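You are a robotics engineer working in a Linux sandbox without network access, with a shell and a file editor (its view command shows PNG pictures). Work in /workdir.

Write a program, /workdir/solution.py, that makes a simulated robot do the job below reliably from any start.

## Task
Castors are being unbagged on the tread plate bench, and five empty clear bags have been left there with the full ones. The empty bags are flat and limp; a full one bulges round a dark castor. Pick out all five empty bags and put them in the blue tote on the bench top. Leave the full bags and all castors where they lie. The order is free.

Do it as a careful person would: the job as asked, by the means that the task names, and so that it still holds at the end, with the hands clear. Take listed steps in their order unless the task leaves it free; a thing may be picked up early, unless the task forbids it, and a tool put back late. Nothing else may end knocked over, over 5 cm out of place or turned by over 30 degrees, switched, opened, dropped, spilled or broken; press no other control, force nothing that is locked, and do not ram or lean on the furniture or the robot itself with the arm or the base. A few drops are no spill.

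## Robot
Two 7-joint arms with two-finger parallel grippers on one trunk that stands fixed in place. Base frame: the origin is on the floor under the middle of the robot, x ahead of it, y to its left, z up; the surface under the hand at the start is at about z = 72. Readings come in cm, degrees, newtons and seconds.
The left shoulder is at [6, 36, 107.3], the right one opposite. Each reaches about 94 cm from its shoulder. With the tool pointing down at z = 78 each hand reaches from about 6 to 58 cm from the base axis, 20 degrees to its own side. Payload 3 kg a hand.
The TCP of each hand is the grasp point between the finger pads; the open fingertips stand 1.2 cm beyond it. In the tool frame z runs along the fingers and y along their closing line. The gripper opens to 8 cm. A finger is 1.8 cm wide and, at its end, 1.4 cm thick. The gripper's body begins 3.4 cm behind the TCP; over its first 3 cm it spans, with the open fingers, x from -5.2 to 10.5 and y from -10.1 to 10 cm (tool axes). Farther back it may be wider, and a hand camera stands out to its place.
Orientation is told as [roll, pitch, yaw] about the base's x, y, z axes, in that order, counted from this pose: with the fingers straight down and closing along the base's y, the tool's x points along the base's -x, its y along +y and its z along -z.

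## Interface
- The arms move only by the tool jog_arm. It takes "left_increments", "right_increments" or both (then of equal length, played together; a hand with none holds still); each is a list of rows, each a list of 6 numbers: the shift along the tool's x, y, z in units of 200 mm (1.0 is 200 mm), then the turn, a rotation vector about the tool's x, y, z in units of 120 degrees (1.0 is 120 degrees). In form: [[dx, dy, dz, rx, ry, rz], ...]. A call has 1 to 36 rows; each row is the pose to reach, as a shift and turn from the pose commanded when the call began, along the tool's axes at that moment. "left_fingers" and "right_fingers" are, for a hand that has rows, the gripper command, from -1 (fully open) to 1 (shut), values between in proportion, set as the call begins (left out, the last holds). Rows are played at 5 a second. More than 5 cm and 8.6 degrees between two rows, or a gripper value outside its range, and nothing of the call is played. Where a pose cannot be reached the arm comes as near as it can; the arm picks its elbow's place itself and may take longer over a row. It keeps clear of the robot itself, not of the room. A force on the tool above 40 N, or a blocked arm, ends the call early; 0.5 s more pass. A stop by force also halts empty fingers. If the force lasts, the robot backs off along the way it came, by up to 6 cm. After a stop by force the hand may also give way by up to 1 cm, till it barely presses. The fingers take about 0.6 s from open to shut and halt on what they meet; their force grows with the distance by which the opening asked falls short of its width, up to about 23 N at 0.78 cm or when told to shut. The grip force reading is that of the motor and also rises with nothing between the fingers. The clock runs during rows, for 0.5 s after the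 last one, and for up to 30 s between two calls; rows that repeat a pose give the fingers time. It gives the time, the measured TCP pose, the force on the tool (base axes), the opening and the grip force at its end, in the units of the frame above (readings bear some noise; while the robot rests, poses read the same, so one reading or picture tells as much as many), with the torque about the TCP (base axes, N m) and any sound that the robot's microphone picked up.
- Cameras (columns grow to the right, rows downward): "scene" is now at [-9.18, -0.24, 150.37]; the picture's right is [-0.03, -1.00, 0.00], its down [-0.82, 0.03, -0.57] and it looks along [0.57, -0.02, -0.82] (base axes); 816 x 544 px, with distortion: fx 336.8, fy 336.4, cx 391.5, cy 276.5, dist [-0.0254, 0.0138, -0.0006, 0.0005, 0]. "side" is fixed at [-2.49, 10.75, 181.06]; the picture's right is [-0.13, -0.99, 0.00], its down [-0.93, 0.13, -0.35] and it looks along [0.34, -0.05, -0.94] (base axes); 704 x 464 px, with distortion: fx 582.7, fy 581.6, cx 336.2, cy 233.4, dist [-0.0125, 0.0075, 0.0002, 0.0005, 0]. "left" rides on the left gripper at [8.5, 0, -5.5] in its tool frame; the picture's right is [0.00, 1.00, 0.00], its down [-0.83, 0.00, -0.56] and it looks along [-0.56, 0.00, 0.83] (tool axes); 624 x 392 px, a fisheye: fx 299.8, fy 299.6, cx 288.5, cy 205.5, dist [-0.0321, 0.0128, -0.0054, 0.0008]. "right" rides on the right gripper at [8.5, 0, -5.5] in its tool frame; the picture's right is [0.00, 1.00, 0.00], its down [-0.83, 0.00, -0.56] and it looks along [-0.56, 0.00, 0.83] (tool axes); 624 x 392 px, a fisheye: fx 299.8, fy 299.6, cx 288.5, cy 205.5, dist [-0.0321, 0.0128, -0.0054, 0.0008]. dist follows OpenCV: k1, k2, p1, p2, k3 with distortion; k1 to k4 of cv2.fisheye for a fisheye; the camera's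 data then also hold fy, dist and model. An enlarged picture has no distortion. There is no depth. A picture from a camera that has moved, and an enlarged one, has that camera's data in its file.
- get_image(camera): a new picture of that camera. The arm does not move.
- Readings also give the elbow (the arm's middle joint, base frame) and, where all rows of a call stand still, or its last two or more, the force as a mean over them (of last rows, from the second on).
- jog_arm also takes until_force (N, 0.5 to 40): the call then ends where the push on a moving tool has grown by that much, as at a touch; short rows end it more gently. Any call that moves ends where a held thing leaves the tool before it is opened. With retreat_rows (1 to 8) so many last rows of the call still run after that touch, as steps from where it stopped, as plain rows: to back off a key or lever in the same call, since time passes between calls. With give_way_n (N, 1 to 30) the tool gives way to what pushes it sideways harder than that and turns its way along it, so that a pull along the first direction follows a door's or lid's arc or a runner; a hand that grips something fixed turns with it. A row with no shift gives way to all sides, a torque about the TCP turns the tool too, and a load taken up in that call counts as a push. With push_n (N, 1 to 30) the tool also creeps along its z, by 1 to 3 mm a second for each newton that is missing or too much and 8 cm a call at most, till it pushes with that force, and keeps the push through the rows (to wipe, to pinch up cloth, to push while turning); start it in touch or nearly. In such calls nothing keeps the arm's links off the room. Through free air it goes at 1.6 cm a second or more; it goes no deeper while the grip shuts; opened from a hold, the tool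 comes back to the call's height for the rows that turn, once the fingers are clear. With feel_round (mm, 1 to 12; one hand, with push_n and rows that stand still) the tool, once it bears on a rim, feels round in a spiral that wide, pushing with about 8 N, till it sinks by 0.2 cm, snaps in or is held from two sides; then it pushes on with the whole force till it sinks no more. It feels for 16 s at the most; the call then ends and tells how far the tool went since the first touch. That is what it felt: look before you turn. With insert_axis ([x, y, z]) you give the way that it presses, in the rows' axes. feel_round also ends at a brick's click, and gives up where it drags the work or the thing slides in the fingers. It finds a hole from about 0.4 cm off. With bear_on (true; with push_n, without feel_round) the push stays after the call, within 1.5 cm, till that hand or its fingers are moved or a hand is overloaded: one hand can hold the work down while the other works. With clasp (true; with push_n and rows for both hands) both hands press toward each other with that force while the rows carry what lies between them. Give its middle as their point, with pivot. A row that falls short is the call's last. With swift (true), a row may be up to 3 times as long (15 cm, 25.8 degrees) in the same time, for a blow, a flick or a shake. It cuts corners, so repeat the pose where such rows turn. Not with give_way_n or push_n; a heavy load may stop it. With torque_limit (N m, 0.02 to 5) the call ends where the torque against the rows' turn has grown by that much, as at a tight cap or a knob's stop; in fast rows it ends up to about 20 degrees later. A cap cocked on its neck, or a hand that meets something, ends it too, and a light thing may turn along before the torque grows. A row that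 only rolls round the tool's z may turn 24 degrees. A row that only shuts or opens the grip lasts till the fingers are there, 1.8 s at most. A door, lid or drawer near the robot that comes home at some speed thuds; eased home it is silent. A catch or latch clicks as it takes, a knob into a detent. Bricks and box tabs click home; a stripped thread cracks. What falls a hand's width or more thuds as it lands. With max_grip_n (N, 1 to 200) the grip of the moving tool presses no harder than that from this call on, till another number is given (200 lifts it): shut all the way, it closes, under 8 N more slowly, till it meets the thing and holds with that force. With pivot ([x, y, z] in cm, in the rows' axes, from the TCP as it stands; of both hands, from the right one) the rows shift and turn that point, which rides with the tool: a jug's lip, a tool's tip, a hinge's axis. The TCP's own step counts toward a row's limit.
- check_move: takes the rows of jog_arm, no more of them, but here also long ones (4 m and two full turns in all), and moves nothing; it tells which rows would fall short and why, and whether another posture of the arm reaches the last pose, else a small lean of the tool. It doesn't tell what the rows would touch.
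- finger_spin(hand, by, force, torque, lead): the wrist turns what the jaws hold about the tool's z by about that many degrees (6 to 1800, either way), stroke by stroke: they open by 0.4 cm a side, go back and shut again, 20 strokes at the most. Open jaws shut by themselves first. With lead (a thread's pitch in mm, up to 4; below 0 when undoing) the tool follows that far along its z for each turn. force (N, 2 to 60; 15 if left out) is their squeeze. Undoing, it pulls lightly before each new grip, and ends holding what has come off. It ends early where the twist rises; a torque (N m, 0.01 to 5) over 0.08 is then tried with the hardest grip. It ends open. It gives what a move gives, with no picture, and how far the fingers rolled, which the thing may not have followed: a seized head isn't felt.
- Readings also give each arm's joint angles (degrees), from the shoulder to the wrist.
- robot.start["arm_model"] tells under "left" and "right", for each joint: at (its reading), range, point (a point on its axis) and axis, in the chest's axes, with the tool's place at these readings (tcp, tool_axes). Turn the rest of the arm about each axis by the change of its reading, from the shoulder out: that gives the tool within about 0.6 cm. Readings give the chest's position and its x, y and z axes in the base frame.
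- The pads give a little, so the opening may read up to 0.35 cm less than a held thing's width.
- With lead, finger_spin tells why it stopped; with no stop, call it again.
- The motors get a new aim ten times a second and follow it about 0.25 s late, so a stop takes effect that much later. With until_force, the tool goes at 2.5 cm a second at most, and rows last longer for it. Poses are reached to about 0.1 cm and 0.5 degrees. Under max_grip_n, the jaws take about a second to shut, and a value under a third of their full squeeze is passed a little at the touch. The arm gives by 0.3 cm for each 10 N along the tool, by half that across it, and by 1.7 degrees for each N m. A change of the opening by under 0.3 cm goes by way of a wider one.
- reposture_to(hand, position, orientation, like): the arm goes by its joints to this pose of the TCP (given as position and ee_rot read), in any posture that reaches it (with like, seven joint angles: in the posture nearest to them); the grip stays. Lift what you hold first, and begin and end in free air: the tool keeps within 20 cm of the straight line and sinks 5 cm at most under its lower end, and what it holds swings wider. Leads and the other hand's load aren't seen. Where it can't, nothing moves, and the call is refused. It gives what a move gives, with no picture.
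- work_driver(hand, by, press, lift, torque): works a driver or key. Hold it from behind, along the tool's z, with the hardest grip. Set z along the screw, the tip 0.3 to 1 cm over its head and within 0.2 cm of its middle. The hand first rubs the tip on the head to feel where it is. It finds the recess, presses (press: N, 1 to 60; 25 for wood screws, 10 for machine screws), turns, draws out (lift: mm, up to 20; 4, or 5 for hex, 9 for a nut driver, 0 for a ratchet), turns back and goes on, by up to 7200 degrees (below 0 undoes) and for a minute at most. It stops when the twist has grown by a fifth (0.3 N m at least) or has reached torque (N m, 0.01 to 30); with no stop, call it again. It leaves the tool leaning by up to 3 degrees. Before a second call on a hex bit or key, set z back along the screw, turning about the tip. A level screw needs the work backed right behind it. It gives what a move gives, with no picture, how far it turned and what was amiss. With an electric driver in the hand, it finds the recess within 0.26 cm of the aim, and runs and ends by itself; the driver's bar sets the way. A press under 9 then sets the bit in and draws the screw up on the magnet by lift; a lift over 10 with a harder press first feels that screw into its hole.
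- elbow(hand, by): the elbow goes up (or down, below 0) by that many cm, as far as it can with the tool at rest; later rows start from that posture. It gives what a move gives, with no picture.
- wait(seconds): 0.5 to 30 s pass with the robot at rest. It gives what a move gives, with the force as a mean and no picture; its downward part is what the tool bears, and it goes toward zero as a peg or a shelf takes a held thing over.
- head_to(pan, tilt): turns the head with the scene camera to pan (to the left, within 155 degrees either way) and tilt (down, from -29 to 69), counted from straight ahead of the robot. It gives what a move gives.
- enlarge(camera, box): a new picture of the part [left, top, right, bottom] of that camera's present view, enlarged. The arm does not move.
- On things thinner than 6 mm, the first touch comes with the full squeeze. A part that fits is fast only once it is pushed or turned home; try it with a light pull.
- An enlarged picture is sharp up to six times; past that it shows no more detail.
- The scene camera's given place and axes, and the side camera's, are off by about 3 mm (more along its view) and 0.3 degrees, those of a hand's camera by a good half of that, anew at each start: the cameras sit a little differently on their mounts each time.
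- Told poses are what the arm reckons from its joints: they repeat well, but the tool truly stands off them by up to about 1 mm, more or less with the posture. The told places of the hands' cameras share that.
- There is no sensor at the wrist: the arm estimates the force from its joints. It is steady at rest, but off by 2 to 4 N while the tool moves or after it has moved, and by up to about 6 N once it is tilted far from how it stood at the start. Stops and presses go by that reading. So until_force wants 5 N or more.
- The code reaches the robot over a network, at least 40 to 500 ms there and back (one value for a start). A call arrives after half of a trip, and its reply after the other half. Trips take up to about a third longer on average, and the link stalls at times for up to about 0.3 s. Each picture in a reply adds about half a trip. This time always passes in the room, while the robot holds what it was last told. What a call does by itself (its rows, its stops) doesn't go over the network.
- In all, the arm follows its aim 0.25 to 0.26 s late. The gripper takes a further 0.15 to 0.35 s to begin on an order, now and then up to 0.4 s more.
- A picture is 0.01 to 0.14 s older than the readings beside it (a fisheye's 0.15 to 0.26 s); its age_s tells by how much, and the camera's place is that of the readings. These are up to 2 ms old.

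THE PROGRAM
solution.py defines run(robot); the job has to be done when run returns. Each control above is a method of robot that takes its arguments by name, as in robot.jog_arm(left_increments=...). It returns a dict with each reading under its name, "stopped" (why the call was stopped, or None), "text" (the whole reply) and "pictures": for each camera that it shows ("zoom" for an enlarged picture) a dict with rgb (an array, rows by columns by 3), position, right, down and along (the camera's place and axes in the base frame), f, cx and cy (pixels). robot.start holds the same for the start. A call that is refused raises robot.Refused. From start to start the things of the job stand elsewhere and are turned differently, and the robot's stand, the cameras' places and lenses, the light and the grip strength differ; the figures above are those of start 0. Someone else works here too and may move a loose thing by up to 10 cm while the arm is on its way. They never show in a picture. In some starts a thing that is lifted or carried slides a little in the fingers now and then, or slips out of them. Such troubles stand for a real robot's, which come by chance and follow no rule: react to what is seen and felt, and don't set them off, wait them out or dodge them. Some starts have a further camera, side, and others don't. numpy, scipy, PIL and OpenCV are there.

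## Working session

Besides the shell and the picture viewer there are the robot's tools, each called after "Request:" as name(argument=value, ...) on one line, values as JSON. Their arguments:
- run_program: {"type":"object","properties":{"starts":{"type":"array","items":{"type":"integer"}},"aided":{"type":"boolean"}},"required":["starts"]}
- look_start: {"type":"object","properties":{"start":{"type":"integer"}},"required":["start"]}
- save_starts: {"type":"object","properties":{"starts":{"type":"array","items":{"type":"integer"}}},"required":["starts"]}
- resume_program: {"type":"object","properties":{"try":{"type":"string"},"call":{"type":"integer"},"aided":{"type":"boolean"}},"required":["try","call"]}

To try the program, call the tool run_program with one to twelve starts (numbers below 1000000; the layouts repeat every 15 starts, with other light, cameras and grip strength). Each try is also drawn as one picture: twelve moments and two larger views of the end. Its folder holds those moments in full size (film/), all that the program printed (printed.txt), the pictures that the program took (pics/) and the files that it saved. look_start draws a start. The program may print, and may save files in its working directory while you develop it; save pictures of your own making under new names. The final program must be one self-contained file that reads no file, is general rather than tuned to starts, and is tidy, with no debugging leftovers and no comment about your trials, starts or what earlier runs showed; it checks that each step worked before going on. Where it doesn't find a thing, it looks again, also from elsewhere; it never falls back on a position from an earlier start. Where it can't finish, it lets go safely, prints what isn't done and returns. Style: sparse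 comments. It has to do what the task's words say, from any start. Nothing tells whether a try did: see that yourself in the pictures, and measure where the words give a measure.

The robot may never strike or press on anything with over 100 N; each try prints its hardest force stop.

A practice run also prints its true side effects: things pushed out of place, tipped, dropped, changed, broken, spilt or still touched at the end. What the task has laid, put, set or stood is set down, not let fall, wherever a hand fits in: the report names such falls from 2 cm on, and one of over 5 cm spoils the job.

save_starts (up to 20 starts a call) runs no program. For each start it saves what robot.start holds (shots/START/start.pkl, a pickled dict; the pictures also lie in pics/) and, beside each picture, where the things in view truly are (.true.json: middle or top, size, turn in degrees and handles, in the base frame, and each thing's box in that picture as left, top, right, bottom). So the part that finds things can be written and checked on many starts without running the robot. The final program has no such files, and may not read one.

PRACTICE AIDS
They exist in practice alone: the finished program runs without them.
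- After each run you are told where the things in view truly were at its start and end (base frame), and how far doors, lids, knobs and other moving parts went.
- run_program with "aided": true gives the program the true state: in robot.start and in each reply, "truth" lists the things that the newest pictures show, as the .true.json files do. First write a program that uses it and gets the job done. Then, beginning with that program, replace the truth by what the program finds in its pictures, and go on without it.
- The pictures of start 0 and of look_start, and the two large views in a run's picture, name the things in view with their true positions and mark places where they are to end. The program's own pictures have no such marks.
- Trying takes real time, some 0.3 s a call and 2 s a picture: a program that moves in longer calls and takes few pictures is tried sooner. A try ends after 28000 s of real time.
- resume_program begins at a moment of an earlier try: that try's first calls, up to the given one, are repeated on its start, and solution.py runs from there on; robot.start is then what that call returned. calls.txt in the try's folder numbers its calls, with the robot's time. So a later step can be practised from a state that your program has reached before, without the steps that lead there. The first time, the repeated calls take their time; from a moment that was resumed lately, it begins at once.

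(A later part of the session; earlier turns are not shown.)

Request:
run_program(starts=[210000,225011,240013,255006,270008,285009,300003,315006,330008,345009,360010,375002])

```text
start 210000: the program ran to its end; ended at 229 s after 104 calls; force stops 0; side effects: none; picture: runs/019_start210000/film.png
truly, at the start (base frame, cm): leftmost empty polythene bag of the heap middle [36.3, 11.8, 73.0]; blue tote middle [48.8, 38.0, 78.0], turned -90.0 degrees; empty polythene bag middle [26.6, -0.3, 72.9]; empty polythene bag middle [36.5, -13.8, 73.0]; empty polythene bag middle [26.7, -25.6, 72.9]; frontmost empty polythene bag of the heap middle [37.3, -33.7, 73.1]; full polythene bag middle [52.1, -18.9, 74.0]; bagged castor middle [56.5, -18.8, 74.5], turned -95.0 degrees; castor fork middle [54.5, -19.1, 74.0], turned to -2.2 degrees (shut 0.0, open 360.0); castor wheel middle [52.6, -19.9, 73.6], turned to -0.0 degrees (shut 0.0, open 360.0); full polythene bag middle [51.4, -6.0, 74.0]; castor wheel middle [52.0, -8.4, 73.6], turned to -0.0 degrees (shut 0.0, open 360.0); castor fork middle [51.3, -6.5, 74.0], turned to -1.2 degrees (shut 0.0, open 360.0); bagged castor middle [59.9, -8.8, 74.5], turned 80.0 degrees; bagged castor middle [51.0, -4.5, 74.5], turned -5.0 degrees; castor out of the front-row bag second from the ri middle [53.3, -30.2, 74.5], turned -89.0 degrees
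truly, at the end (base frame, cm): leftmost empty polythene bag of the heap middle [59.5, 36.9, 73.3]; blue tote middle [48.8, 38.0, 78.0], turned -90.0 degrees; empty polythene bag middle [44.1, 34.3, 73.0]; empty polythene bag middle [52.6, 43.2, 73.5]; empty polythene bag middle [54.2, 32.8, 74.6]; frontmost empty polythene bag of the heap middle [42.1, 32.5, 74.4]
truly, parts that move: castor fork turns from 0 (shut) to 360 (open) degrees: -2.2 at the start, -2.2 to -2.2 on the way, -2.2 at the end; castor wheel turns from 0 (shut) to 360 (open) degrees: -0 at the start, -0 to -0 on the way, -0 at the end; castor wheel turns from 0 (shut) to 360 (open) degrees: -0 at the start, -0 to -0 on the way, -0 at the end; castor fork turns from 0 (shut) to 360 (open) degrees: -1.2 at the start, -1.2 to -1.2 on the way, -1.2 at the end; castor fork turns from 0 (shut) to 360 (open) degrees: -1.9 at the start, -1.9 to -1.9 on the way, -1.9 at the end; castor wheel turns from 0 (shut) to 360 (open) degrees: -0.1 at the start, -0.1 to -0.1 on the way, -0.1 at the end; castor wheel turns from 0 (shut) to 360 (open) degrees: -0 at the start, -0 to -0 on the way, -0 at the end; castor fork turns from 0 (shut) to 360 (open) degrees: -1.7 at the start, -1.7 to -1.7 on the way, -1.7 at the end
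All five empty bags are in the tote.

start 225011: the program ran to its end; ended at 226 s after 103 calls; force stops 0; side effects: none; picture: runs/019_start225011/film.png
truly, at the start (base frame, cm): leftmost empty polythene bag of the heap middle [36.3, 11.8, 73.0]; blue tote middle [40.0, 41.8, 78.0], turned -90.0 degrees; empty polythene bag middle [26.6, -0.3, 72.9]; empty polythene bag middle [36.5, -13.8, 73.0]; empty polythene bag middle [26.7, -25.7, 72.9]; frontmost empty polythene bag of the heap middle [37.3, -33.7, 73.1]; castor out of the front-row bag second from the ri middle [53.3, -30.2, 74.5], turned -89.0 degrees; front-row full polythene bag second from the right middle [52.3, -30.6, 74.0]; castor fork middle [51.4, -30.8, 74.0], turned to -2.6 degrees (shut 0.0, open 360.0); bagged castor middle [56.5, -18.8, 74.5], turned -95.0 degrees; second-row full polythene bag second from the righ middle [66.2, -32.3, 73.7]; castor fork middle [68.7, -32.5, 74.0], turned to -2.1 degrees (shut 0.0, open 360.0); castor out of the second-row bag second from the r middle [70.7, -32.1, 74.5], turned -93.0 degrees; castor wheel middle [66.8, -33.3, 73.6], turned to -0.3 degrees (shut 0.0, open 360.0); castor fork middle [54.5, -19.2, 74.0], turned to -2.2 degrees (shut 0.0, open 360.0); full polythene bag middle [66.4, -21.0, 73.8]
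truly, at the end (base frame, cm): leftmost empty polythene bag of the heap middle [38.9, 46.2, 73.3]; blue tote middle [40.0, 41.8, 78.0], turned -90.0 degrees; empty polythene bag middle [50.6, 41.5, 73.3]; empty polythene bag middle [44.2, 38.3, 74.0]; empty polythene bag middle [31.1, 41.4, 73.8]; frontmost empty polythene bag of the heap middle [41.0, 47.4, 74.6]
truly, parts that move: castor fork turns from 0 (shut) to 360 (open) degrees: -2.6 at the start, -2.6 to -2.6 on the way, -2.6 at the end; castor fork turns from 0 (shut) to 360 (open) degrees: -2.1 at the start, -2.1 to -2.1 on the way, -2.1 at the end; castor wheel turns from 0 (shut) to 360 (open) degrees: -0.3 at the start, -0.3 to -0.1 on the way, -0.1 at the end; castor fork turns from 0 (shut) to 360 (open) degrees: -2.2 at the start, -2.2 to -2.2 on the way, -2.2 at the end; castor wheel turns from 0 (shut) to 360 (open) degrees: -0.1 at the start, -0.1 to -0.1 on the way, -0.1 at the end; castor fork turns from 0 (shut) to 360 (open) degrees: -1.6 at the start, -1.6 to -1.6 on the way, -1.6 at the end; castor fork turns from 0 (shut) to 360 (open) degrees: -1.2 at the start, -1.2 to -1.2 on the way, -1.2 at the end; tool drawer slides from 0 (shut) to 340 (open) mm: 0 at the start, 0 to 0 on the way, 0 at the end
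All five empty bags are in the tote.

start 240013: the program ran to its end; ended at 227 s after 103 calls; force stops 0; side effects: none; picture: runs/019_start240013/film.png
truly, at the start (base frame, cm): leftmost empty polythene bag of the heap middle [41.3, 6.8, 73.0]; blue tote middle [54.5, 35.9, 78.0], turned -90.0 degrees; empty polythene bag middle [31.6, -5.3, 72.9]; empty polythene bag middle [41.5, -18.8, 73.0]; empty polythene bag middle [31.7, -30.6, 72.9]; frontmost empty polythene bag of the heap middle [42.3, -38.7, 73.1]; full polythene bag middle [57.1, -23.9, 74.0]; castor wheel middle [57.6, -24.9, 73.6], turned to -0.0 degrees (shut 0.0, open 360.0); castor fork middle [59.5, -24.1, 74.0], turned to -2.2 degrees (shut 0.0, open 360.0); front-row full polythene bag second from the right middle [57.3, -35.6, 74.0]; castor out of the front-row bag second from the ri middle [58.3, -35.2, 74.5], turned -89.0 degrees; bagged castor middle [61.5, -23.8, 74.5], turned -95.0 degrees; castor fork middle [56.4, -35.7, 74.0], turned to -2.6 degrees (shut 0.0, open 360.0); castor wheel middle [54.6, -36.7, 73.6], turned to -0.4 degrees (shut 0.0, open 360.0); full polythene bag middle [56.4, -11.0, 74.0]; castor wheel middle [57.0, -13.4, 73.6], turned to -0.0 degrees (shut 0.0, open 360.0)
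truly, at the end (base frame, cm): leftmost empty polythene bag of the heap middle [66.7, 34.8, 73.4]; blue tote middle [54.5, 35.9, 78.0], turned -90.0 degrees; empty polythene bag middle [53.0, 34.7, 73.2]; empty polythene bag middle [59.9, 41.9, 73.6]; empty polythene bag middle [58.6, 31.1, 74.5]; frontmost empty polythene bag of the heap middle [50.9, 31.1, 74.5]
truly, parts that move: castor wheel turns from 0 (shut) to 360 (open) degrees: -0 at the start, -0 to -0 on the way, -0 at the end; castor fork turns from 0 (shut) to 360 (open) degrees: -2.2 at the start, -2.2 to -2.2 on the way, -2.2 at the end; castor fork turns from 0 (shut) to 360 (open) degrees: -2.6 at the start, -2.6 to -2.6 on the way, -2.6 at the end; castor wheel turns from 0 (shut) to 360 (open) degrees: -0.4 at the start, -0.4 to -0.4 on the way, -0.4 at the end; castor wheel turns from 0 (shut) to 360 (open) degrees: -0 at the start, -0 to -0 on the way, -0 at the end; castor wheel turns from 0 (shut) to 360 (open) degrees: -0.1 at the start, -0.1 to -0.1 on the way, -0.1 at the end; castor fork turns from 0 (shut) to 360 (open) degrees: -1.6 at the start, -1.6 to -1.6 on the way, -1.6 at the end; castor fork turns from 0 (shut) to 360 (open) degrees: -1.9 at the start, -1.9 to -1.9 on the way, -1.9 at the end
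All five empty bags are in the tote.

start 255006: the program ran to its end; ended at 241 s after 117 calls; force stops 1, the hardest at 40 N; side effects: none; picture: runs/019_start255006/film.png
truly, at the start (base frame, cm): leftmost empty polythene bag of the heap middle [36.3, 61.8, 73.0]; blue tote middle [47.0, 91.4, 78.0], turned 92.0 degrees; empty polythene bag middle [26.6, 49.7, 72.9]; empty polythene bag middle [36.5, 36.2, 73.0]; empty polythene bag middle [26.7, 24.3, 72.9]; frontmost empty polythene bag of the heap middle [37.3, 16.3, 73.1]; bagged castor middle [50.0, 7.8, 74.5], turned 90.0 degrees; full polythene bag middle [51.3, 8.2, 74.0]; castor fork middle [52.0, 8.3, 74.0], turned to -1.5 degrees (shut 0.0, open 360.0); castor wheel middle [53.8, 9.2, 73.6], turned to -0.1 degrees (shut 0.0, open 360.0); castor out of the front-row bag second from the ri middle [53.3, 19.8, 74.5], turned -89.0 degrees; front-row full polythene bag second from the right middle [52.3, 19.4, 74.0]; castor fork middle [51.4, 19.2, 74.0], turned to -2.6 degrees (shut 0.0, open 360.0); full polythene bag middle [65.8, 6.3, 74.2]; castor wheel middle [49.6, 18.3, 73.6], turned to -0.4 degrees (shut 0.0, open 360.0); bagged castor middle [51.0, 45.5, 74.5], turned -5.0 degrees
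truly, at the end (base frame, cm): leftmost empty polythene bag of the heap middle [44.5, 94.4, 73.1]; blue tote middle [47.0, 91.4, 78.0], turned 92.0 degrees; empty polythene bag middle [60.1, 92.9, 73.2]; empty polythene bag middle [48.0, 96.0, 74.0]; empty polythene bag middle [44.5, 91.9, 74.7]; frontmost empty polythene bag of the heap middle [51.6, 92.9, 74.4]; left open welder voltage knob middle [20.9, -60.3, 78.5], turned to 0.0 degrees (shut 0.0, open 270.0); left open welder feed lever middle [35.3, -52.6, 79.1], turned to 0.0 degrees (shut 0.0, open 75.0); right open welder feed lever middle [39.3, -77.7, 79.1], turned to 0.0 degrees (shut 0.0, open 75.0)
truly, parts that move: castor fork turns from 0 (shut) to 360 (open) degrees: -1.5 at the start, -1.5 to -1.5 on the way, -1.5 at the end; castor wheel turns from 0 (shut) to 360 (open) degrees: -0.1 at the start, -0.1 to -0.1 on the way, -0.1 at the end; castor fork turns from 0 (shut) to 360 (open) degrees: -2.6 at the start, -2.6 to -2.6 on the way, -2.6 at the end; castor wheel turns from 0 (shut) to 360 (open) degrees: -0.4 at the start, -0.4 to -0.4 on the way, -0.4 at the end; castor fork turns from 0 (shut) to 360 (open) degrees: -1.2 at the start, -1.2 to -1.2 on the way, -1.2 at the end; castor wheel turns from 0 (shut) to 360 (open) degrees: -0 at the start, -0 to -0 on the way, -0 at the end; castor fork turns from 0 (shut) to 360 (open) degrees: -1.6 at the start, -1.6 to -1.6 on the way, -1.6 at the end; castor wheel turns from 0 (shut) to 360 (open) degrees: -0.1 at the start, -0.1 to -0.1 on the way, -0.1 at the end
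All five empty bags are in the tote.

start 270008: the program ran to its end; ended at 272 s after 130 calls; force stops 1, the hardest at 40 N; side effects: none; picture: runs/019_start270008/film.png
truly, at the start (base frame, cm): leftmost empty polythene bag of the heap middle [36.3, 61.8, 73.0]; blue tote middle [36.3, 90.9, 78.0], turned 93.0 degrees; empty polythene bag middle [26.6, 49.7, 72.9]; empty polythene bag middle [36.5, 36.2, 73.0]; empty polythene bag middle [26.7, 24.4, 72.9]; frontmost empty polythene bag of the heap middle [37.3, 16.3, 73.1]; bagged castor middle [50.0, 7.8, 74.5], turned 90.0 degrees; castor out of the front left bag of the heap middle [53.1, 54.0, 74.5], turned 176.0 degrees; full polythene bag middle [51.3, 8.2, 74.0]; front left full polythene bag of the heap middle [53.0, 58.3, 74.1]; castor fork middle [52.8, 55.9, 74.0], turned to -1.6 degrees (shut 0.0, open 360.0); castor fork middle [52.0, 8.3, 74.0], turned to -1.5 degrees (shut 0.0, open 360.0); castor wheel middle [52.0, 57.8, 73.6], turned to -0.1 degrees (shut 0.0, open 360.0); bagged castor middle [51.0, 45.5, 74.5], turned -5.0 degrees; castor wheel middle [53.8, 9.2, 73.6], turned to -0.1 degrees (shut 0.0, open 360.0); full polythene bag middle [51.4, 44.0, 74.0]
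truly, at the end (base frame, cm): leftmost empty polythene bag of the heap middle [26.2, 94.2, 73.2]; blue tote middle [36.3, 90.9, 78.0], turned 94.0 degrees; empty polythene bag middle [31.6, 95.7, 74.1]; empty polythene bag middle [40.3, 89.5, 73.8]; empty polythene bag middle [30.9, 92.1, 74.5]; frontmost empty polythene bag of the heap middle [47.6, 89.7, 73.8]; left open welder voltage knob middle [20.9, -60.3, 78.5], turned to 0.0 degrees (shut 0.0, open 270.0); left open welder feed lever middle [35.3, -52.6, 79.1], turned to 0.0 degrees (shut 0.0, open 75.0); right open welder feed lever middle [39.3, -77.7, 79.1], turned to 0.0 degrees (shut 0.0, open 75.0)
truly, parts that move: castor fork turns from 0 (shut) to 360 (open) degrees: -1.6 at the start, -1.6 to -1.6 on the way, -1.6 at the end; castor fork turns from 0 (shut) to 360 (open) degrees: -1.5 at the start, -1.5 to -1.5 on the way, -1.5 at the end; castor wheel turns from 0 (shut) to 360 (open) degrees: -0.1 at the start, -0.1 to -0.1 on the way, -0.1 at the end; castor wheel turns from 0 (shut) to 360 (open) degrees: -0.1 at the start, -0.1 to -0.1 on the way, -0.1 at the end; castor fork turns from 0 (shut) to 360 (open) degrees: -1.2 at the start, -1.2 to -1.2 on the way, -1.2 at the end; castor wheel turns from 0 (shut) to 360 (open) degrees: -0 at the start, -0 to -0 on the way, -0 at the end; castor wheel turns from 0 (shut) to 360 (open) degrees: -0.4 at the start, -0.4 to -0.4 on the way, -0.4 at the end; tool drawer slides from 0 (shut) to 340 (open) mm: 0 at the start, 0 to 0 on the way, 0 at the end
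All five empty bags are in the tote.

start 285009: the program ran to its end; ended at 226 s after 109 calls; force stops 0; side effects: none; picture: runs/019_start285009/film.png
truly, at the start (base frame, cm): leftmost empty polythene bag of the heap middle [36.3, 51.8, 73.0]; blue tote middle [35.7, 80.2, 78.0], turned 84.0 degrees; empty polythene bag middle [26.6, 39.7, 72.9]; empty polythene bag middle [36.5, 26.2, 73.0]; empty polythene bag middle [26.7, 14.4, 72.9]; frontmost empty polythene bag of the heap middle [37.3, 6.3, 73.1]; bagged castor middle [50.0, -2.2, 74.5], turned 90.0 degrees; castor out of the front left bag of the heap middle [53.1, 44.0, 74.5], turned 176.0 degrees; front left full polythene bag of the heap middle [53.0, 48.3, 74.1]; castor fork middle [52.8, 45.9, 74.0], turned to -1.6 degrees (shut 0.0, open 360.0); full polythene bag middle [51.3, -1.8, 74.0]; castor out of the front-row bag second from the ri middle [53.3, 9.8, 74.5], turned -89.0 degrees; castor fork middle [52.0, -1.7, 74.0], turned to -1.5 degrees (shut 0.0, open 360.0); front-row full polythene bag second from the right middle [52.3, 9.4, 74.0]; castor wheel middle [52.0, 47.8, 73.6], turned to -0.1 degrees (shut 0.0, open 360.0); castor fork middle [51.4, 9.3, 74.0], turned to -2.6 degrees (shut 0.0, open 360.0)
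truly, at the end (base frame, cm): leftmost empty polythene bag of the heap middle [34.3, 83.9, 72.9]; blue tote middle [35.7, 80.2, 78.0], turned 84.0 degrees; empty polythene bag middle [33.5, 82.0, 73.9]; empty polythene bag middle [41.2, 81.4, 73.2]; empty polythene bag middle [46.5, 76.8, 73.6]; frontmost empty polythene bag of the heap middle [40.8, 84.9, 74.6]; left open welder voltage knob middle [20.9, -70.3, 78.5], turned to 0.0 degrees (shut 0.0, open 270.0); left open welder feed lever middle [35.3, -62.6, 79.1], turned to 0.0 degrees (shut 0.0, open 75.0)
truly, parts that move: castor fork turns from 0 (shut) to 360 (open) degrees: -1.6 at the start, -1.6 to -1.6 on the way, -1.6 at the end; castor fork turns from 0 (shut) to 360 (open) degrees: -1.5 at the start, -1.5 to -1.5 on the way, -1.5 at the end; castor wheel turns from 0 (shut) to 360 (open) degrees: -0.1 at the start, -0.1 to -0.1 on the way, -0.1 at the end; castor fork turns from 0 (shut) to 360 (open) degrees: -2.6 at the start, -2.6 to -2.6 on the way, -2.6 at the end; castor wheel turns from 0 (shut) to 360 (open) degrees: -0.1 at the start, -0.1 to -0.1 on the way, -0.1 at the end; castor fork turns from 0 (shut) to 360 (open) degrees: -1.2 at the start, -1.2 to -1.2 on the way, -1.2 at the end; castor wheel turns from 0 (shut) to 360 (open) degrees: -0 at the start, -0 to -0 on the way, -0 at the end; castor wheel turns from 0 (shut) to 360 (open) degrees: -0.4 at the start, -0.4 to -0.4 on the way, -0.4 at the end
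All five empty bags are in the tote.

start 300003: the program ran to its end; ended at 249 s after 117 calls; force stops 0; side effects: none; picture: runs/019_start300003/film.png
truly, at the start (base frame, cm): leftmost empty polythene bag of the heap middle [36.3, 41.8, 73.0]; blue tote middle [48.7, 68.0, 78.0], turned -90.0 degrees; empty polythene bag middle [26.6, 29.7, 72.9]; empty polythene bag middle [36.5, 16.2, 73.0]; empty polythene bag middle [26.7, 4.4, 72.9]; frontmost empty polythene bag of the heap middle [37.3, -3.7, 73.1]; castor out of the front-row bag second from the ri middle [53.3, -0.2, 74.5], turned -89.0 degrees; front-row full polythene bag second from the right middle [52.3, -0.6, 74.0]; castor fork middle [51.4, -0.7, 74.0], turned to -2.6 degrees (shut 0.0, open 360.0); bagged castor middle [56.5, 11.2, 74.5], turned -95.0 degrees; full polythene bag middle [52.1, 11.1, 74.0]; castor fork middle [54.5, 10.9, 74.0], turned to -2.2 degrees (shut 0.0, open 360.0); castor wheel middle [49.6, -1.7, 73.6], turned to -0.4 degrees (shut 0.0, open 360.0); castor wheel middle [52.6, 10.1, 73.6], turned to -0.0 degrees (shut 0.0, open 360.0); full polythene bag middle [51.3, -11.8, 74.0]; bagged castor middle [50.0, -12.2, 74.5], turned 90.0 degrees
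truly, at the end (base frame, cm): leftmost empty polythene bag of the heap middle [39.5, 71.0, 73.4]; blue tote middle [48.7, 68.0, 78.0], turned -90.0 degrees; empty polythene bag middle [49.5, 72.1, 75.1]; empty polythene bag middle [49.3, 70.0, 73.1]; empty polythene bag middle [61.4, 72.3, 73.7]; frontmost empty polythene bag of the heap middle [44.3, 69.0, 74.4]; left open welder feed lever middle [35.3, -72.6, 79.1], turned to 0.0 degrees (shut 0.0, open 75.0); left open welder voltage knob middle [20.9, -80.3, 78.5], turned to 0.0 degrees (shut 0.0, open 270.0); left open welder pressure arm middle [30.8, -71.7, 75.9], turned to 0.5 degrees (shut 0.0, open 40.0)
truly, parts that move: castor fork turns from 0 (shut) to 360 (open) degrees: -2.6 at the start, -2.6 to -2.6 on the way, -2.6 at the end; castor fork turns from 0 (shut) to 360 (open) degrees: -2.2 at the start, -2.2 to -2.2 on the way, -2.2 at the end; castor wheel turns from 0 (shut) to 360 (open) degrees: -0.4 at the start, -0.4 to -0.4 on the way, -0.4 at the end; castor wheel turns from 0 (shut) to 360 (open) degrees: -0 at the start, -0 to -0 on the way, -0 at the end; castor wheel turns from 0 (shut) to 360 (open) degrees: -0.1 at the start, -0.1 to -0.1 on the way, -0.1 at the end; castor fork turns from 0 (shut) to 360 (open) degrees: -1.6 at the start, -1.6 to -1.6 on the way, -1.6 at the end; castor fork turns from 0 (shut) to 360 (open) degrees: -1.9 at the start, -1.9 to -1.9 on the way, -1.9 at the end; castor wheel turns from 0 (shut) to 360 (open) degrees: -0.1 at the start, -0.1 to -0.1 on the way, -0.1 at the end
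All five empty bags are in the tote.

start 315006: the program ran to its end; ended at 241 s after 117 calls; force stops 0; side effects: none; picture: runs/019_start315006/film.png
truly, at the start (base frame, cm): leftmost empty polythene bag of the heap middle [36.3, 61.8, 73.0]; blue tote middle [47.0, 91.4, 78.0], turned 92.0 degrees; empty polythene bag middle [26.6, 49.7, 72.9]; empty polythene bag middle [36.5, 36.2, 73.0]; empty polythene bag middle [26.7, 24.4, 72.9]; frontmost empty polythene bag of the heap middle [37.3, 16.3, 73.1]; bagged castor middle [50.0, 7.8, 74.5], turned 90.0 degrees; full polythene bag middle [51.3, 8.2, 74.0]; castor fork middle [52.0, 8.3, 74.0], turned to -1.5 degrees (shut 0.0, open 360.0); castor wheel middle [53.8, 9.2, 73.6], turned to -0.1 degrees (shut 0.0, open 360.0); full polythene bag middle [65.8, 6.4, 74.2]; castor wheel middle [66.5, 5.4, 73.6], turned to -0.0 degrees (shut 0.0, open 360.0); castor fork middle [68.3, 6.3, 74.0], turned to -2.1 degrees (shut 0.0, open 360.0); bagged castor middle [58.7, -12.9, 74.5], turned 101.0 degrees; castor out of the front-row bag second from the ri middle [53.3, 19.8, 74.5], turned -89.0 degrees; front-row full polythene bag second from the right middle [52.3, 19.4, 74.0]
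truly, at the end (base frame, cm): leftmost empty polythene bag of the heap middle [41.6, 93.5, 73.1]; blue tote middle [47.0, 91.4, 78.0], turned 92.0 degrees; empty polythene bag middle [46.7, 95.0, 73.6]; empty polythene bag middle [58.7, 94.8, 74.2]; empty polythene bag middle [42.0, 90.9, 75.1]; frontmost empty polythene bag of the heap middle [50.1, 92.6, 74.7]; left open welder voltage knob middle [20.9, -60.3, 78.5], turned to 0.0 degrees (shut 0.0, open 270.0); left open welder feed lever middle [35.3, -52.6, 79.1], turned to 0.0 degrees (shut 0.0, open 75.0); right open welder feed lever middle [39.3, -77.7, 79.1], turned to 0.0 degrees (shut 0.0, open 75.0)
truly, parts that move: castor fork turns from 0 (shut) to 360 (open) degrees: -1.5 at the start, -1.5 to -1.5 on the way, -1.5 at the end; castor wheel turns from 0 (shut) to 360 (open) degrees: -0.1 at the start, -0.1 to -0.1 on the way, -0.1 at the end; castor wheel turns from 0 (shut) to 360 (open) degrees: -0 at the start, -0 to -0 on the way, -0 at the end; castor fork turns from 0 (shut) to 360 (open) degrees: -2.1 at the start, -2.1 to -2.1 on the way, -2.1 at the end; castor fork turns from 0 (shut) to 360 (open) degrees: -1.2 at the start, -1.2 to -1.2 on the way, -1.2 at the end; castor wheel turns from 0 (shut) to 360 (open) degrees: -0 at the start, -0 to -0 on the way, -0 at the end; castor wheel turns from 0 (shut) to 360 (open) degrees: -0 at the start, -0 to -0 on the way, -0 at the end; castor fork turns from 0 (shut) to 360 (open) degrees: -2.2 at the start, -2.2 to -2.2 on the way, -2.2 at the end
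All five empty bags are in the tote.

start 330008: the program ran to its end; ended at 258 s after 119 calls; force stops 0; side effects: none; picture: runs/019_start330008/film.png
truly, at the start (base frame, cm): leftmost empty polythene bag of the heap middle [36.3, 61.8, 73.0]; blue tote middle [36.3, 90.9, 78.0], turned 93.0 degrees; empty polythene bag middle [26.6, 49.7, 72.9]; empty polythene bag middle [36.5, 36.2, 73.0]; empty polythene bag middle [26.7, 24.3, 72.9]; frontmost empty polythene bag of the heap middle [37.3, 16.3, 73.1]; bagged castor middle [50.0, 7.8, 74.5], turned 90.0 degrees; full polythene bag middle [51.3, 8.2, 74.0]; castor fork middle [52.0, 8.3, 74.0], turned to -1.5 degrees (shut 0.0, open 360.0); castor wheel middle [53.8, 9.2, 73.6], turned to -0.1 degrees (shut 0.0, open 360.0); bagged castor middle [51.0, 45.5, 74.5], turned -5.0 degrees; castor wheel middle [49.6, 18.3, 73.6], turned to -0.4 degrees (shut 0.0, open 360.0); front-row full polythene bag second from the right middle [52.3, 19.4, 74.0]; castor fork middle [51.4, 19.2, 74.0], turned to -2.6 degrees (shut 0.0, open 360.0); castor out of the front-row bag second from the ri middle [53.3, 19.8, 74.5], turned -89.0 degrees; full polythene bag middle [51.4, 43.9, 74.0]
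truly, at the end (base frame, cm): leftmost empty polythene bag of the heap middle [31.0, 93.8, 73.0]; blue tote middle [36.3, 90.9, 78.0], turned 93.0 degrees; empty polythene bag middle [34.1, 95.0, 74.0]; empty polythene bag middle [38.6, 91.0, 73.5]; empty polythene bag middle [32.6, 91.0, 74.8]; frontmost empty polythene bag of the heap middle [46.4, 90.9, 73.7]; left open welder voltage knob middle [20.9, -60.3, 78.5], turned to 0.0 degrees (shut 0.0, open 270.0); left open welder feed lever middle [35.3, -52.6, 79.1], turned to 0.0 degrees (shut 0.0, open 75.0)
truly, parts that move: castor fork turns from 0 (shut) to 360 (open) degrees: -1.5 at the start, -1.5 to -1.5 on the way, -1.5 at the end; castor wheel turns from 0 (shut) to 360 (open) degrees: -0.1 at the start, -0.1 to -0.1 on the way, -0.1 at the end; castor wheel turns from 0 (shut) to 360 (open) degrees: -0.4 at the start, -0.4 to -0.4 on the way, -0.4 at the end; castor fork turns from 0 (shut) to 360 (open) degrees: -2.6 at the start, -2.6 to -2.6 on the way, -2.6 at the end; castor fork turns from 0 (shut) to 360 (open) degrees: -1.2 at the start, -1.2 to -1.2 on the way, -1.2 at the end; castor fork turns from 0 (shut) to 360 (open) degrees: -1.6 at the start, -1.6 to -1.6 on the way, -1.6 at the end; castor wheel turns from 0 (shut) to 360 (open) degrees: -0 at the start, -0 to -0 on the way, -0 at the end; castor wheel turns from 0 (shut) to 360 (open) degrees: -0.1 at the start, -0.1 to -0.1 on the way, -0.1 at the end
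All five empty bags are in the tote.

start 345009: the program ran to its end; ended at 270 s after 106 calls; force stops 0; side effects: none; picture: runs/019_start345009/film.png
truly, at the start (base frame, cm): leftmost empty polythene bag of the heap middle [36.3, 51.8, 73.0]; blue tote middle [35.7, 80.2, 78.0], turned 84.0 degrees; empty polythene bag middle [26.6, 39.7, 72.9]; empty polythene bag middle [36.5, 26.2, 73.0]; empty polythene bag middle [26.7, 14.4, 72.9]; frontmost empty polythene bag of the heap middle [37.3, 6.3, 73.1]; front left full polythene bag of the heap middle [53.0, 48.3, 74.1]; castor wheel middle [52.0, 47.8, 73.6], turned to -0.1 degrees (shut 0.0, open 360.0); castor fork middle [52.8, 45.9, 74.0], turned to -1.6 degrees (shut 0.0, open 360.0); castor out of the front left bag of the heap middle [53.1, 44.0, 74.5], turned 176.0 degrees; bagged castor middle [50.0, -2.2, 74.5], turned 90.0 degrees; full polythene bag middle [51.3, -1.8, 74.0]; castor fork middle [52.0, -1.7, 74.0], turned to -1.5 degrees (shut 0.0, open 360.0); bagged castor middle [51.0, 35.5, 74.5], turned -5.0 degrees; castor wheel middle [53.8, -0.8, 73.6], turned to -0.1 degrees (shut 0.0, open 360.0); castor out of the front-row bag second from the ri middle [53.3, 9.8, 74.5], turned -89.0 degrees
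truly, at the end (base frame, cm): leftmost empty polythene bag of the heap middle [32.6, 83.2, 73.0]; blue tote middle [35.7, 80.2, 78.0], turned 84.0 degrees; empty polythene bag middle [38.5, 80.2, 73.2]; empty polythene bag middle [32.3, 82.0, 74.5]; empty polythene bag middle [44.7, 76.3, 73.7]; frontmost empty polythene bag of the heap middle [40.0, 85.7, 74.6]; left open welder voltage knob middle [20.9, -70.3, 78.5], turned to 0.0 degrees (shut 0.0, open 270.0); left open welder feed lever middle [35.3, -62.6, 79.1], turned to 0.0 degrees (shut 0.0, open 75.0); left open welder pressure arm middle [30.8, -61.7, 75.9], turned to 0.5 degrees (shut 0.0, open 40.0)
truly, parts that move: castor wheel turns from 0 (shut) to 360 (open) degrees: -0.1 at the start, -0.1 to -0.1 on the way, -0.1 at the end; castor fork turns from 0 (shut) to 360 (open) degrees: -1.6 at the start, -1.6 to -1.6 on the way, -1.6 at the end; castor fork turns from 0 (shut) to 360 (open) degrees: -1.5 at the start, -1.5 to -1.5 on the way, -1.5 at the end; castor wheel turns from 0 (shut) to 360 (open) degrees: -0.1 at the start, -0.1 to -0.1 on the way, -0.1 at the end; castor fork turns from 0 (shut) to 360 (open) degrees: -1.2 at the start, -1.2 to -1.2 on the way, -1.2 at the end; left open welder feed lever turns from 0 (shut) to 75 (open) degrees: 0 at the start, 0 to 0 on the way, 0 at the end; castor wheel turns from 0 (shut) to 360 (open) degrees: -0 at the start, -0 to -0 on the way, -0 at the end; tool drawer slides from 0 (shut) to 340 (open) mm: 0 at the start, 0 to 0 on the way, 0 at the end
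All five empty bags are in the tote.

start 360010: the program ran to its end; ended at 220 s after 103 calls; force stops 0; side effects: none; picture: runs/019_start360010/film.png
truly, at the start (base frame, cm): leftmost empty polythene bag of the heap middle [81.3, -28.2, 73.0]; blue tote middle [78.5, -2.0, 78.0], turned -90.0 degrees; empty polythene bag middle [71.6, -40.3, 72.9]; empty polythene bag middle [81.5, -53.8, 73.0]; empty polythene bag middle [71.7, -65.7, 72.9]; frontmost empty polythene bag of the heap middle [82.3, -73.7, 73.1]
truly, at the end (base frame, cm): leftmost empty polythene bag of the heap middle [71.8, -9.7, 73.5]; blue tote middle [78.5, -2.0, 78.0], turned -90.0 degrees; empty polythene bag middle [70.4, 0.2, 73.4]; empty polythene bag middle [79.5, -8.0, 73.7]; empty polythene bag middle [72.1, 2.4, 74.8]; frontmost empty polythene bag of the heap middle [79.3, -4.6, 74.2]
truly, parts that move: castor wheel turns from 0 (shut) to 360 (open) degrees: -0.1 at the start, -0.1 to -0.1 on the way, -0.1 at the end; castor fork turns from 0 (shut) to 360 (open) degrees: -1.6 at the start, -1.6 to -1.6 on the way, -1.6 at the end; castor fork turns from 0 (shut) to 360 (open) degrees: -1.2 at the start, -1.2 to -1.2 on the way, -1.2 at the end; castor wheel turns from 0 (shut) to 360 (open) degrees: -0 at the start, -0 to -0 on the way, -0 at the end; tool drawer slides from 0 (shut) to 340 (open) mm: 0 at the start, 0 to 0 on the way, 0 at the end; castor wheel turns from 0 (shut) to 360 (open) degrees: -0.4 at the start, -0.4 to -0.4 on the way, -0.4 at the end; castor wheel turns from 0 (shut) to 360 (open) degrees: -0.1 at the start, -0.1 to -0.1 on the way, -0.1 at the end; castor fork turns from 0 (shut) to 360 (open) degrees: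 -1.6 at the start, -1.6 to -1.6 on the way, -1.6 at the end
All five empty bags are in the tote.

start 375002: the program ran to its end; ended at 271 s after 116 calls; force stops 0; side effects: none; picture: runs/019_start375002/film.png
truly, at the start (base frame, cm): leftmost empty polythene bag of the heap middle [41.3, -3.2, 73.0]; blue tote middle [47.2, 24.7, 78.0], turned -90.0 degrees; empty polythene bag middle [31.6, -15.3, 72.9]; empty polythene bag middle [41.5, -28.8, 73.0]; empty polythene bag middle [31.7, -40.6, 72.9]; frontmost empty polythene bag of the heap middle [42.3, -48.7, 73.1]; front-row full polythene bag second from the right middle [57.3, -45.6, 74.0]; castor wheel middle [54.6, -46.7, 73.6], turned to -0.4 degrees (shut 0.0, open 360.0); castor fork middle [56.4, -45.7, 74.0], turned to -2.6 degrees (shut 0.0, open 360.0); castor out of the front-row bag second from the ri middle [58.3, -45.2, 74.5], turned -89.0 degrees; full polythene bag middle [57.1, -33.9, 74.0]; castor wheel middle [57.6, -34.9, 73.6], turned to -0.0 degrees (shut 0.0, open 360.0); bagged castor middle [55.0, -57.2, 74.5], turned 90.0 degrees; castor fork middle [59.5, -34.1, 74.0], turned to -2.2 degrees (shut 0.0, open 360.0); full polythene bag middle [56.3, -56.8, 74.0]; bagged castor middle [61.5, -33.8, 74.5], turned -95.0 degrees
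truly, at the end (base frame, cm): leftmost empty polythene bag of the heap middle [47.7, 27.6, 73.0]; blue tote middle [47.2, 24.7, 78.0], turned -90.0 degrees; empty polythene bag middle [50.3, 26.3, 73.9]; empty polythene bag middle [43.3, 24.4, 74.4]; empty polythene bag middle [44.8, 28.7, 75.0]; frontmost empty polythene bag of the heap middle [55.8, 26.3, 74.8]
truly, parts that move: castor wheel turns from 0 (shut) to 360 (open) degrees: -0.4 at the start, -0.4 to -0.4 on the way, -0.4 at the end; castor fork turns from 0 (shut) to 360 (open) degrees: -2.6 at the start, -2.6 to -2.6 on the way, -2.6 at the end; castor wheel turns from 0 (shut) to 360 (open) degrees: -0 at the start, -0 to -0 on the way, -0 at the end; castor fork turns from 0 (shut) to 360 (open) degrees: -2.2 at the start, -2.2 to -2.2 on the way, -2.2 at the end; castor wheel turns from 0 (shut) to 360 (open) degrees: -0.1 at the start, -0.1 to -0.1 on the way, -0.1 at the end; castor fork turns from 0 (shut) to 360 (open) degrees: -1.6 at the start, -1.6 to -1.6 on the way, -1.6 at the end; castor fork turns from 0 (shut) to 360 (open) degrees: -1.2 at the start, -1.2 to -1.2 on the way, -1.2 at the end; castor wheel turns from 0 (shut) to 360 (open) degrees: -0 at the start, -0 to -0 on the way, -0 at the end
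All five empty bags are in the tote.
```

```bash
cd /workdir; cmp solution.py runs/019_start270008/solution.py && echo same; python3 - <<'E'
import glob,re
tot=n=0
for d in sorted(glob.glob('runs/016_*')+glob.glob('runs/019_*')):
    s=''.join(l.split()[3][0] for l in open(d+'/calls.txt') if len(l.split())>3)
    k=len(re.findall('cj{6,}',s)); tot+=k-5; n+=k>5
    print(d[5:],len(s),'pinches',k,end=' | ')
print('\nextra pinches',tot,'in tries',n)
E
grep -nE 'open\(|pickle|truth|print\(' solution.py; sed -n '1,70p' runs/019_start270008/calls.txt | tr '\n' ';'
```

```text
same
016_start105006 129 pinches 7 | 016_start120007 117 pinches 6 | 016_start135009 105 pinches 5 | 016_start150010 104 pinches 5 | 016_start165014 102 pinches 5 | 016_start180012 116 pinches 6 | 016_start20012 106 pinches 5 | 016_start30003 121 pinches 6 | 016_start45004 103 pinches 5 | 016_start60005 117 pinches 6 | 016_start75008 133 pinches 7 | 016_start90001 105 pinches 5 | 019_start210000 104 pinches 5 | 019_start225011 103 pinches 5 | 019_start240013 103 pinches 5 | 019_start255006 117 pinches 6 | 019_start270008 130 pinches 7 | 019_start285009 109 pinches 5 | 019_start300003 117 pinches 6 | 019_start315006 117 pinches 6 | 019_start330008 119 pinches 6 | 019_start345009 106 pinches 5 | 019_start360010 103 pinches 5 | 019_start375002 116 pinches 6 | 
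extra pinches 15 in tries 12
858:            print(f"Stopped: {trouble}")
860:        print(f"Bags that slipped out of the fingers over the tote: {job.lost_over_tote}.")
862:        print(f"Not done: only {len(job.stowed)} of the {BAG_COUNT} empty bags are known to be set down in the tote.")
864:        print("All five empty bags are in the tote.")
1 7.1 s jog_arm;2 9.1 s jog_arm;3 9.2 s get_image;4 9.4 s get_image;5 10.1 s check_move;6 11.5 s jog_arm;7 17.4 s jog_arm;8 19.8 s jog_arm;9 23.0 s jog_arm;10 23.8 s jog_arm;11 27.3 s jog_arm;12 29.1 s jog_arm;13 29.5 s check_move;14 32.5 s jog_arm;15 32.5 s get_image;16 32.7 s get_image;17 34.5 s jog_arm;18 40.1 s jog_arm;19 41.6 s jog_arm;20 43.9 s jog_arm;21 43.9 s get_image;22 49.3 s jog_arm;23 49.4 s get_image;24 50.0 s check_move;25 51.4 s jog_arm;26 57.4 s jog_arm;27 59.6 s jog_arm;28 61.6 s jog_arm;29 62.4 s jog_arm;30 63.2 s jog_arm;31 64.4 s jog_arm;32 66.8 s jog_arm;33 66.9 s get_image;34 70.0 s jog_arm;35 70.1 s get_image;36 70.7 s check_move;37 72.5 s jog_arm;38 76.0 s jog_arm;39 79.4 s jog_arm;40 81.5 s jog_arm;41 83.7 s jog_arm;42 84.5 s jog_arm;43 88.1 s jog_arm;44 89.9 s jog_arm;45 90.2 s check_move;46 93.6 s jog_arm;47 93.7 s get_image;48 93.8 s get_image;49 95.5 s jog_arm;50 101.1 s jog_arm;51 102.7 s jog_arm;52 104.9 s jog_arm;53 105.0 s get_image;54 110.2 s jog_arm;55 110.3 s get_image;56 110.8 s check_move;57 112.2 s jog_arm;58 118.3 s jog_arm;59 120.5 s jog_arm;60 125.6 s jog_arm;61 126.4 s jog_arm;62 127.2 s jog_arm;63 128.6 s jog_arm;64 131.0 s jog_arm;65 131.1 s get_image;66 134.8 s jog_arm;67 134.9 s get_image;68 135.4 s check_move;69 136.8 s jog_arm;70 142.9 s jog_arm;
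```

View /workdir/runs/019_start270008/film.png

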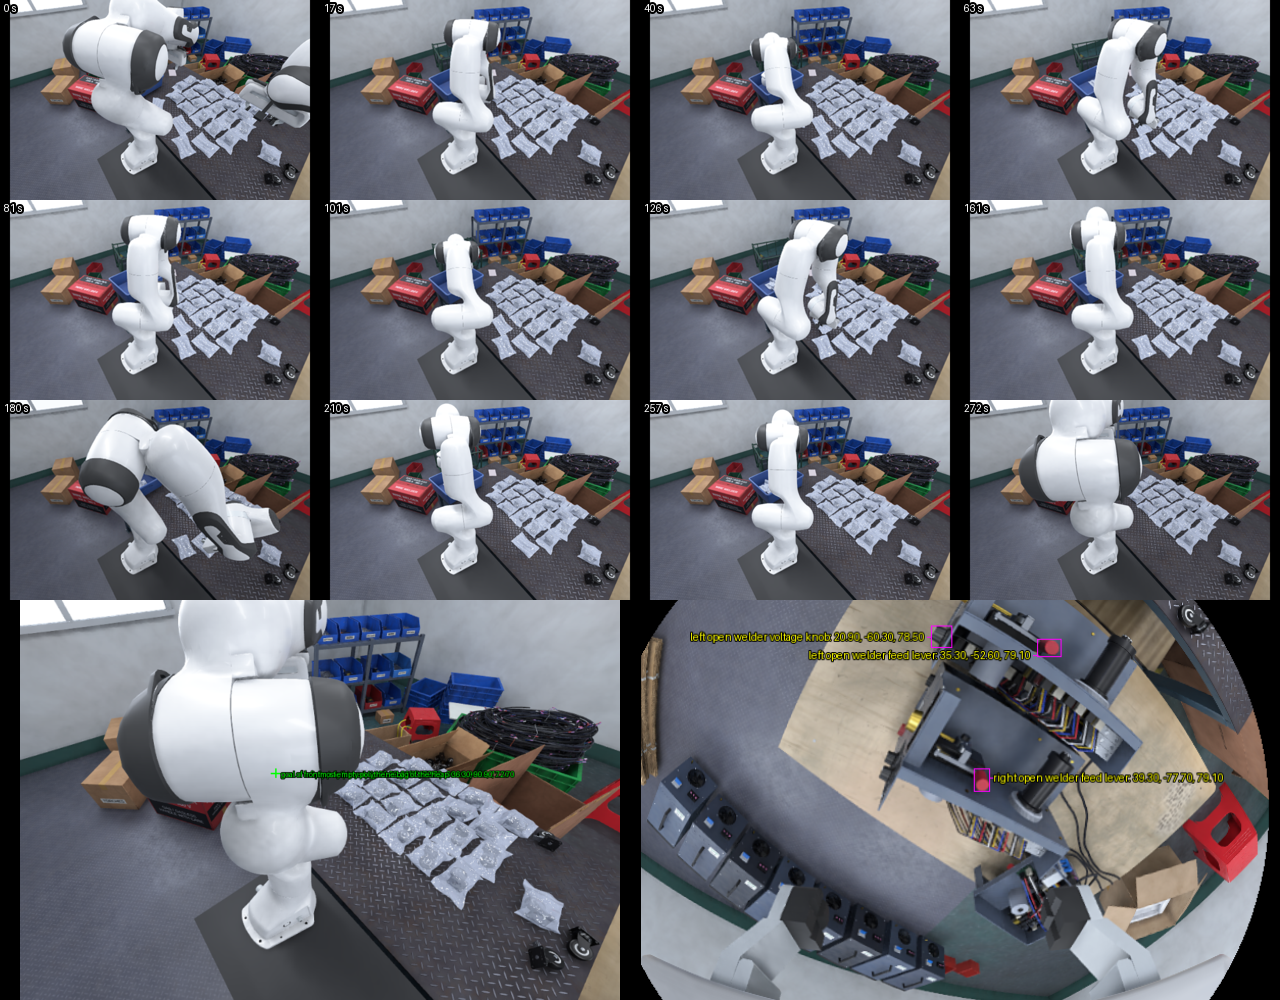

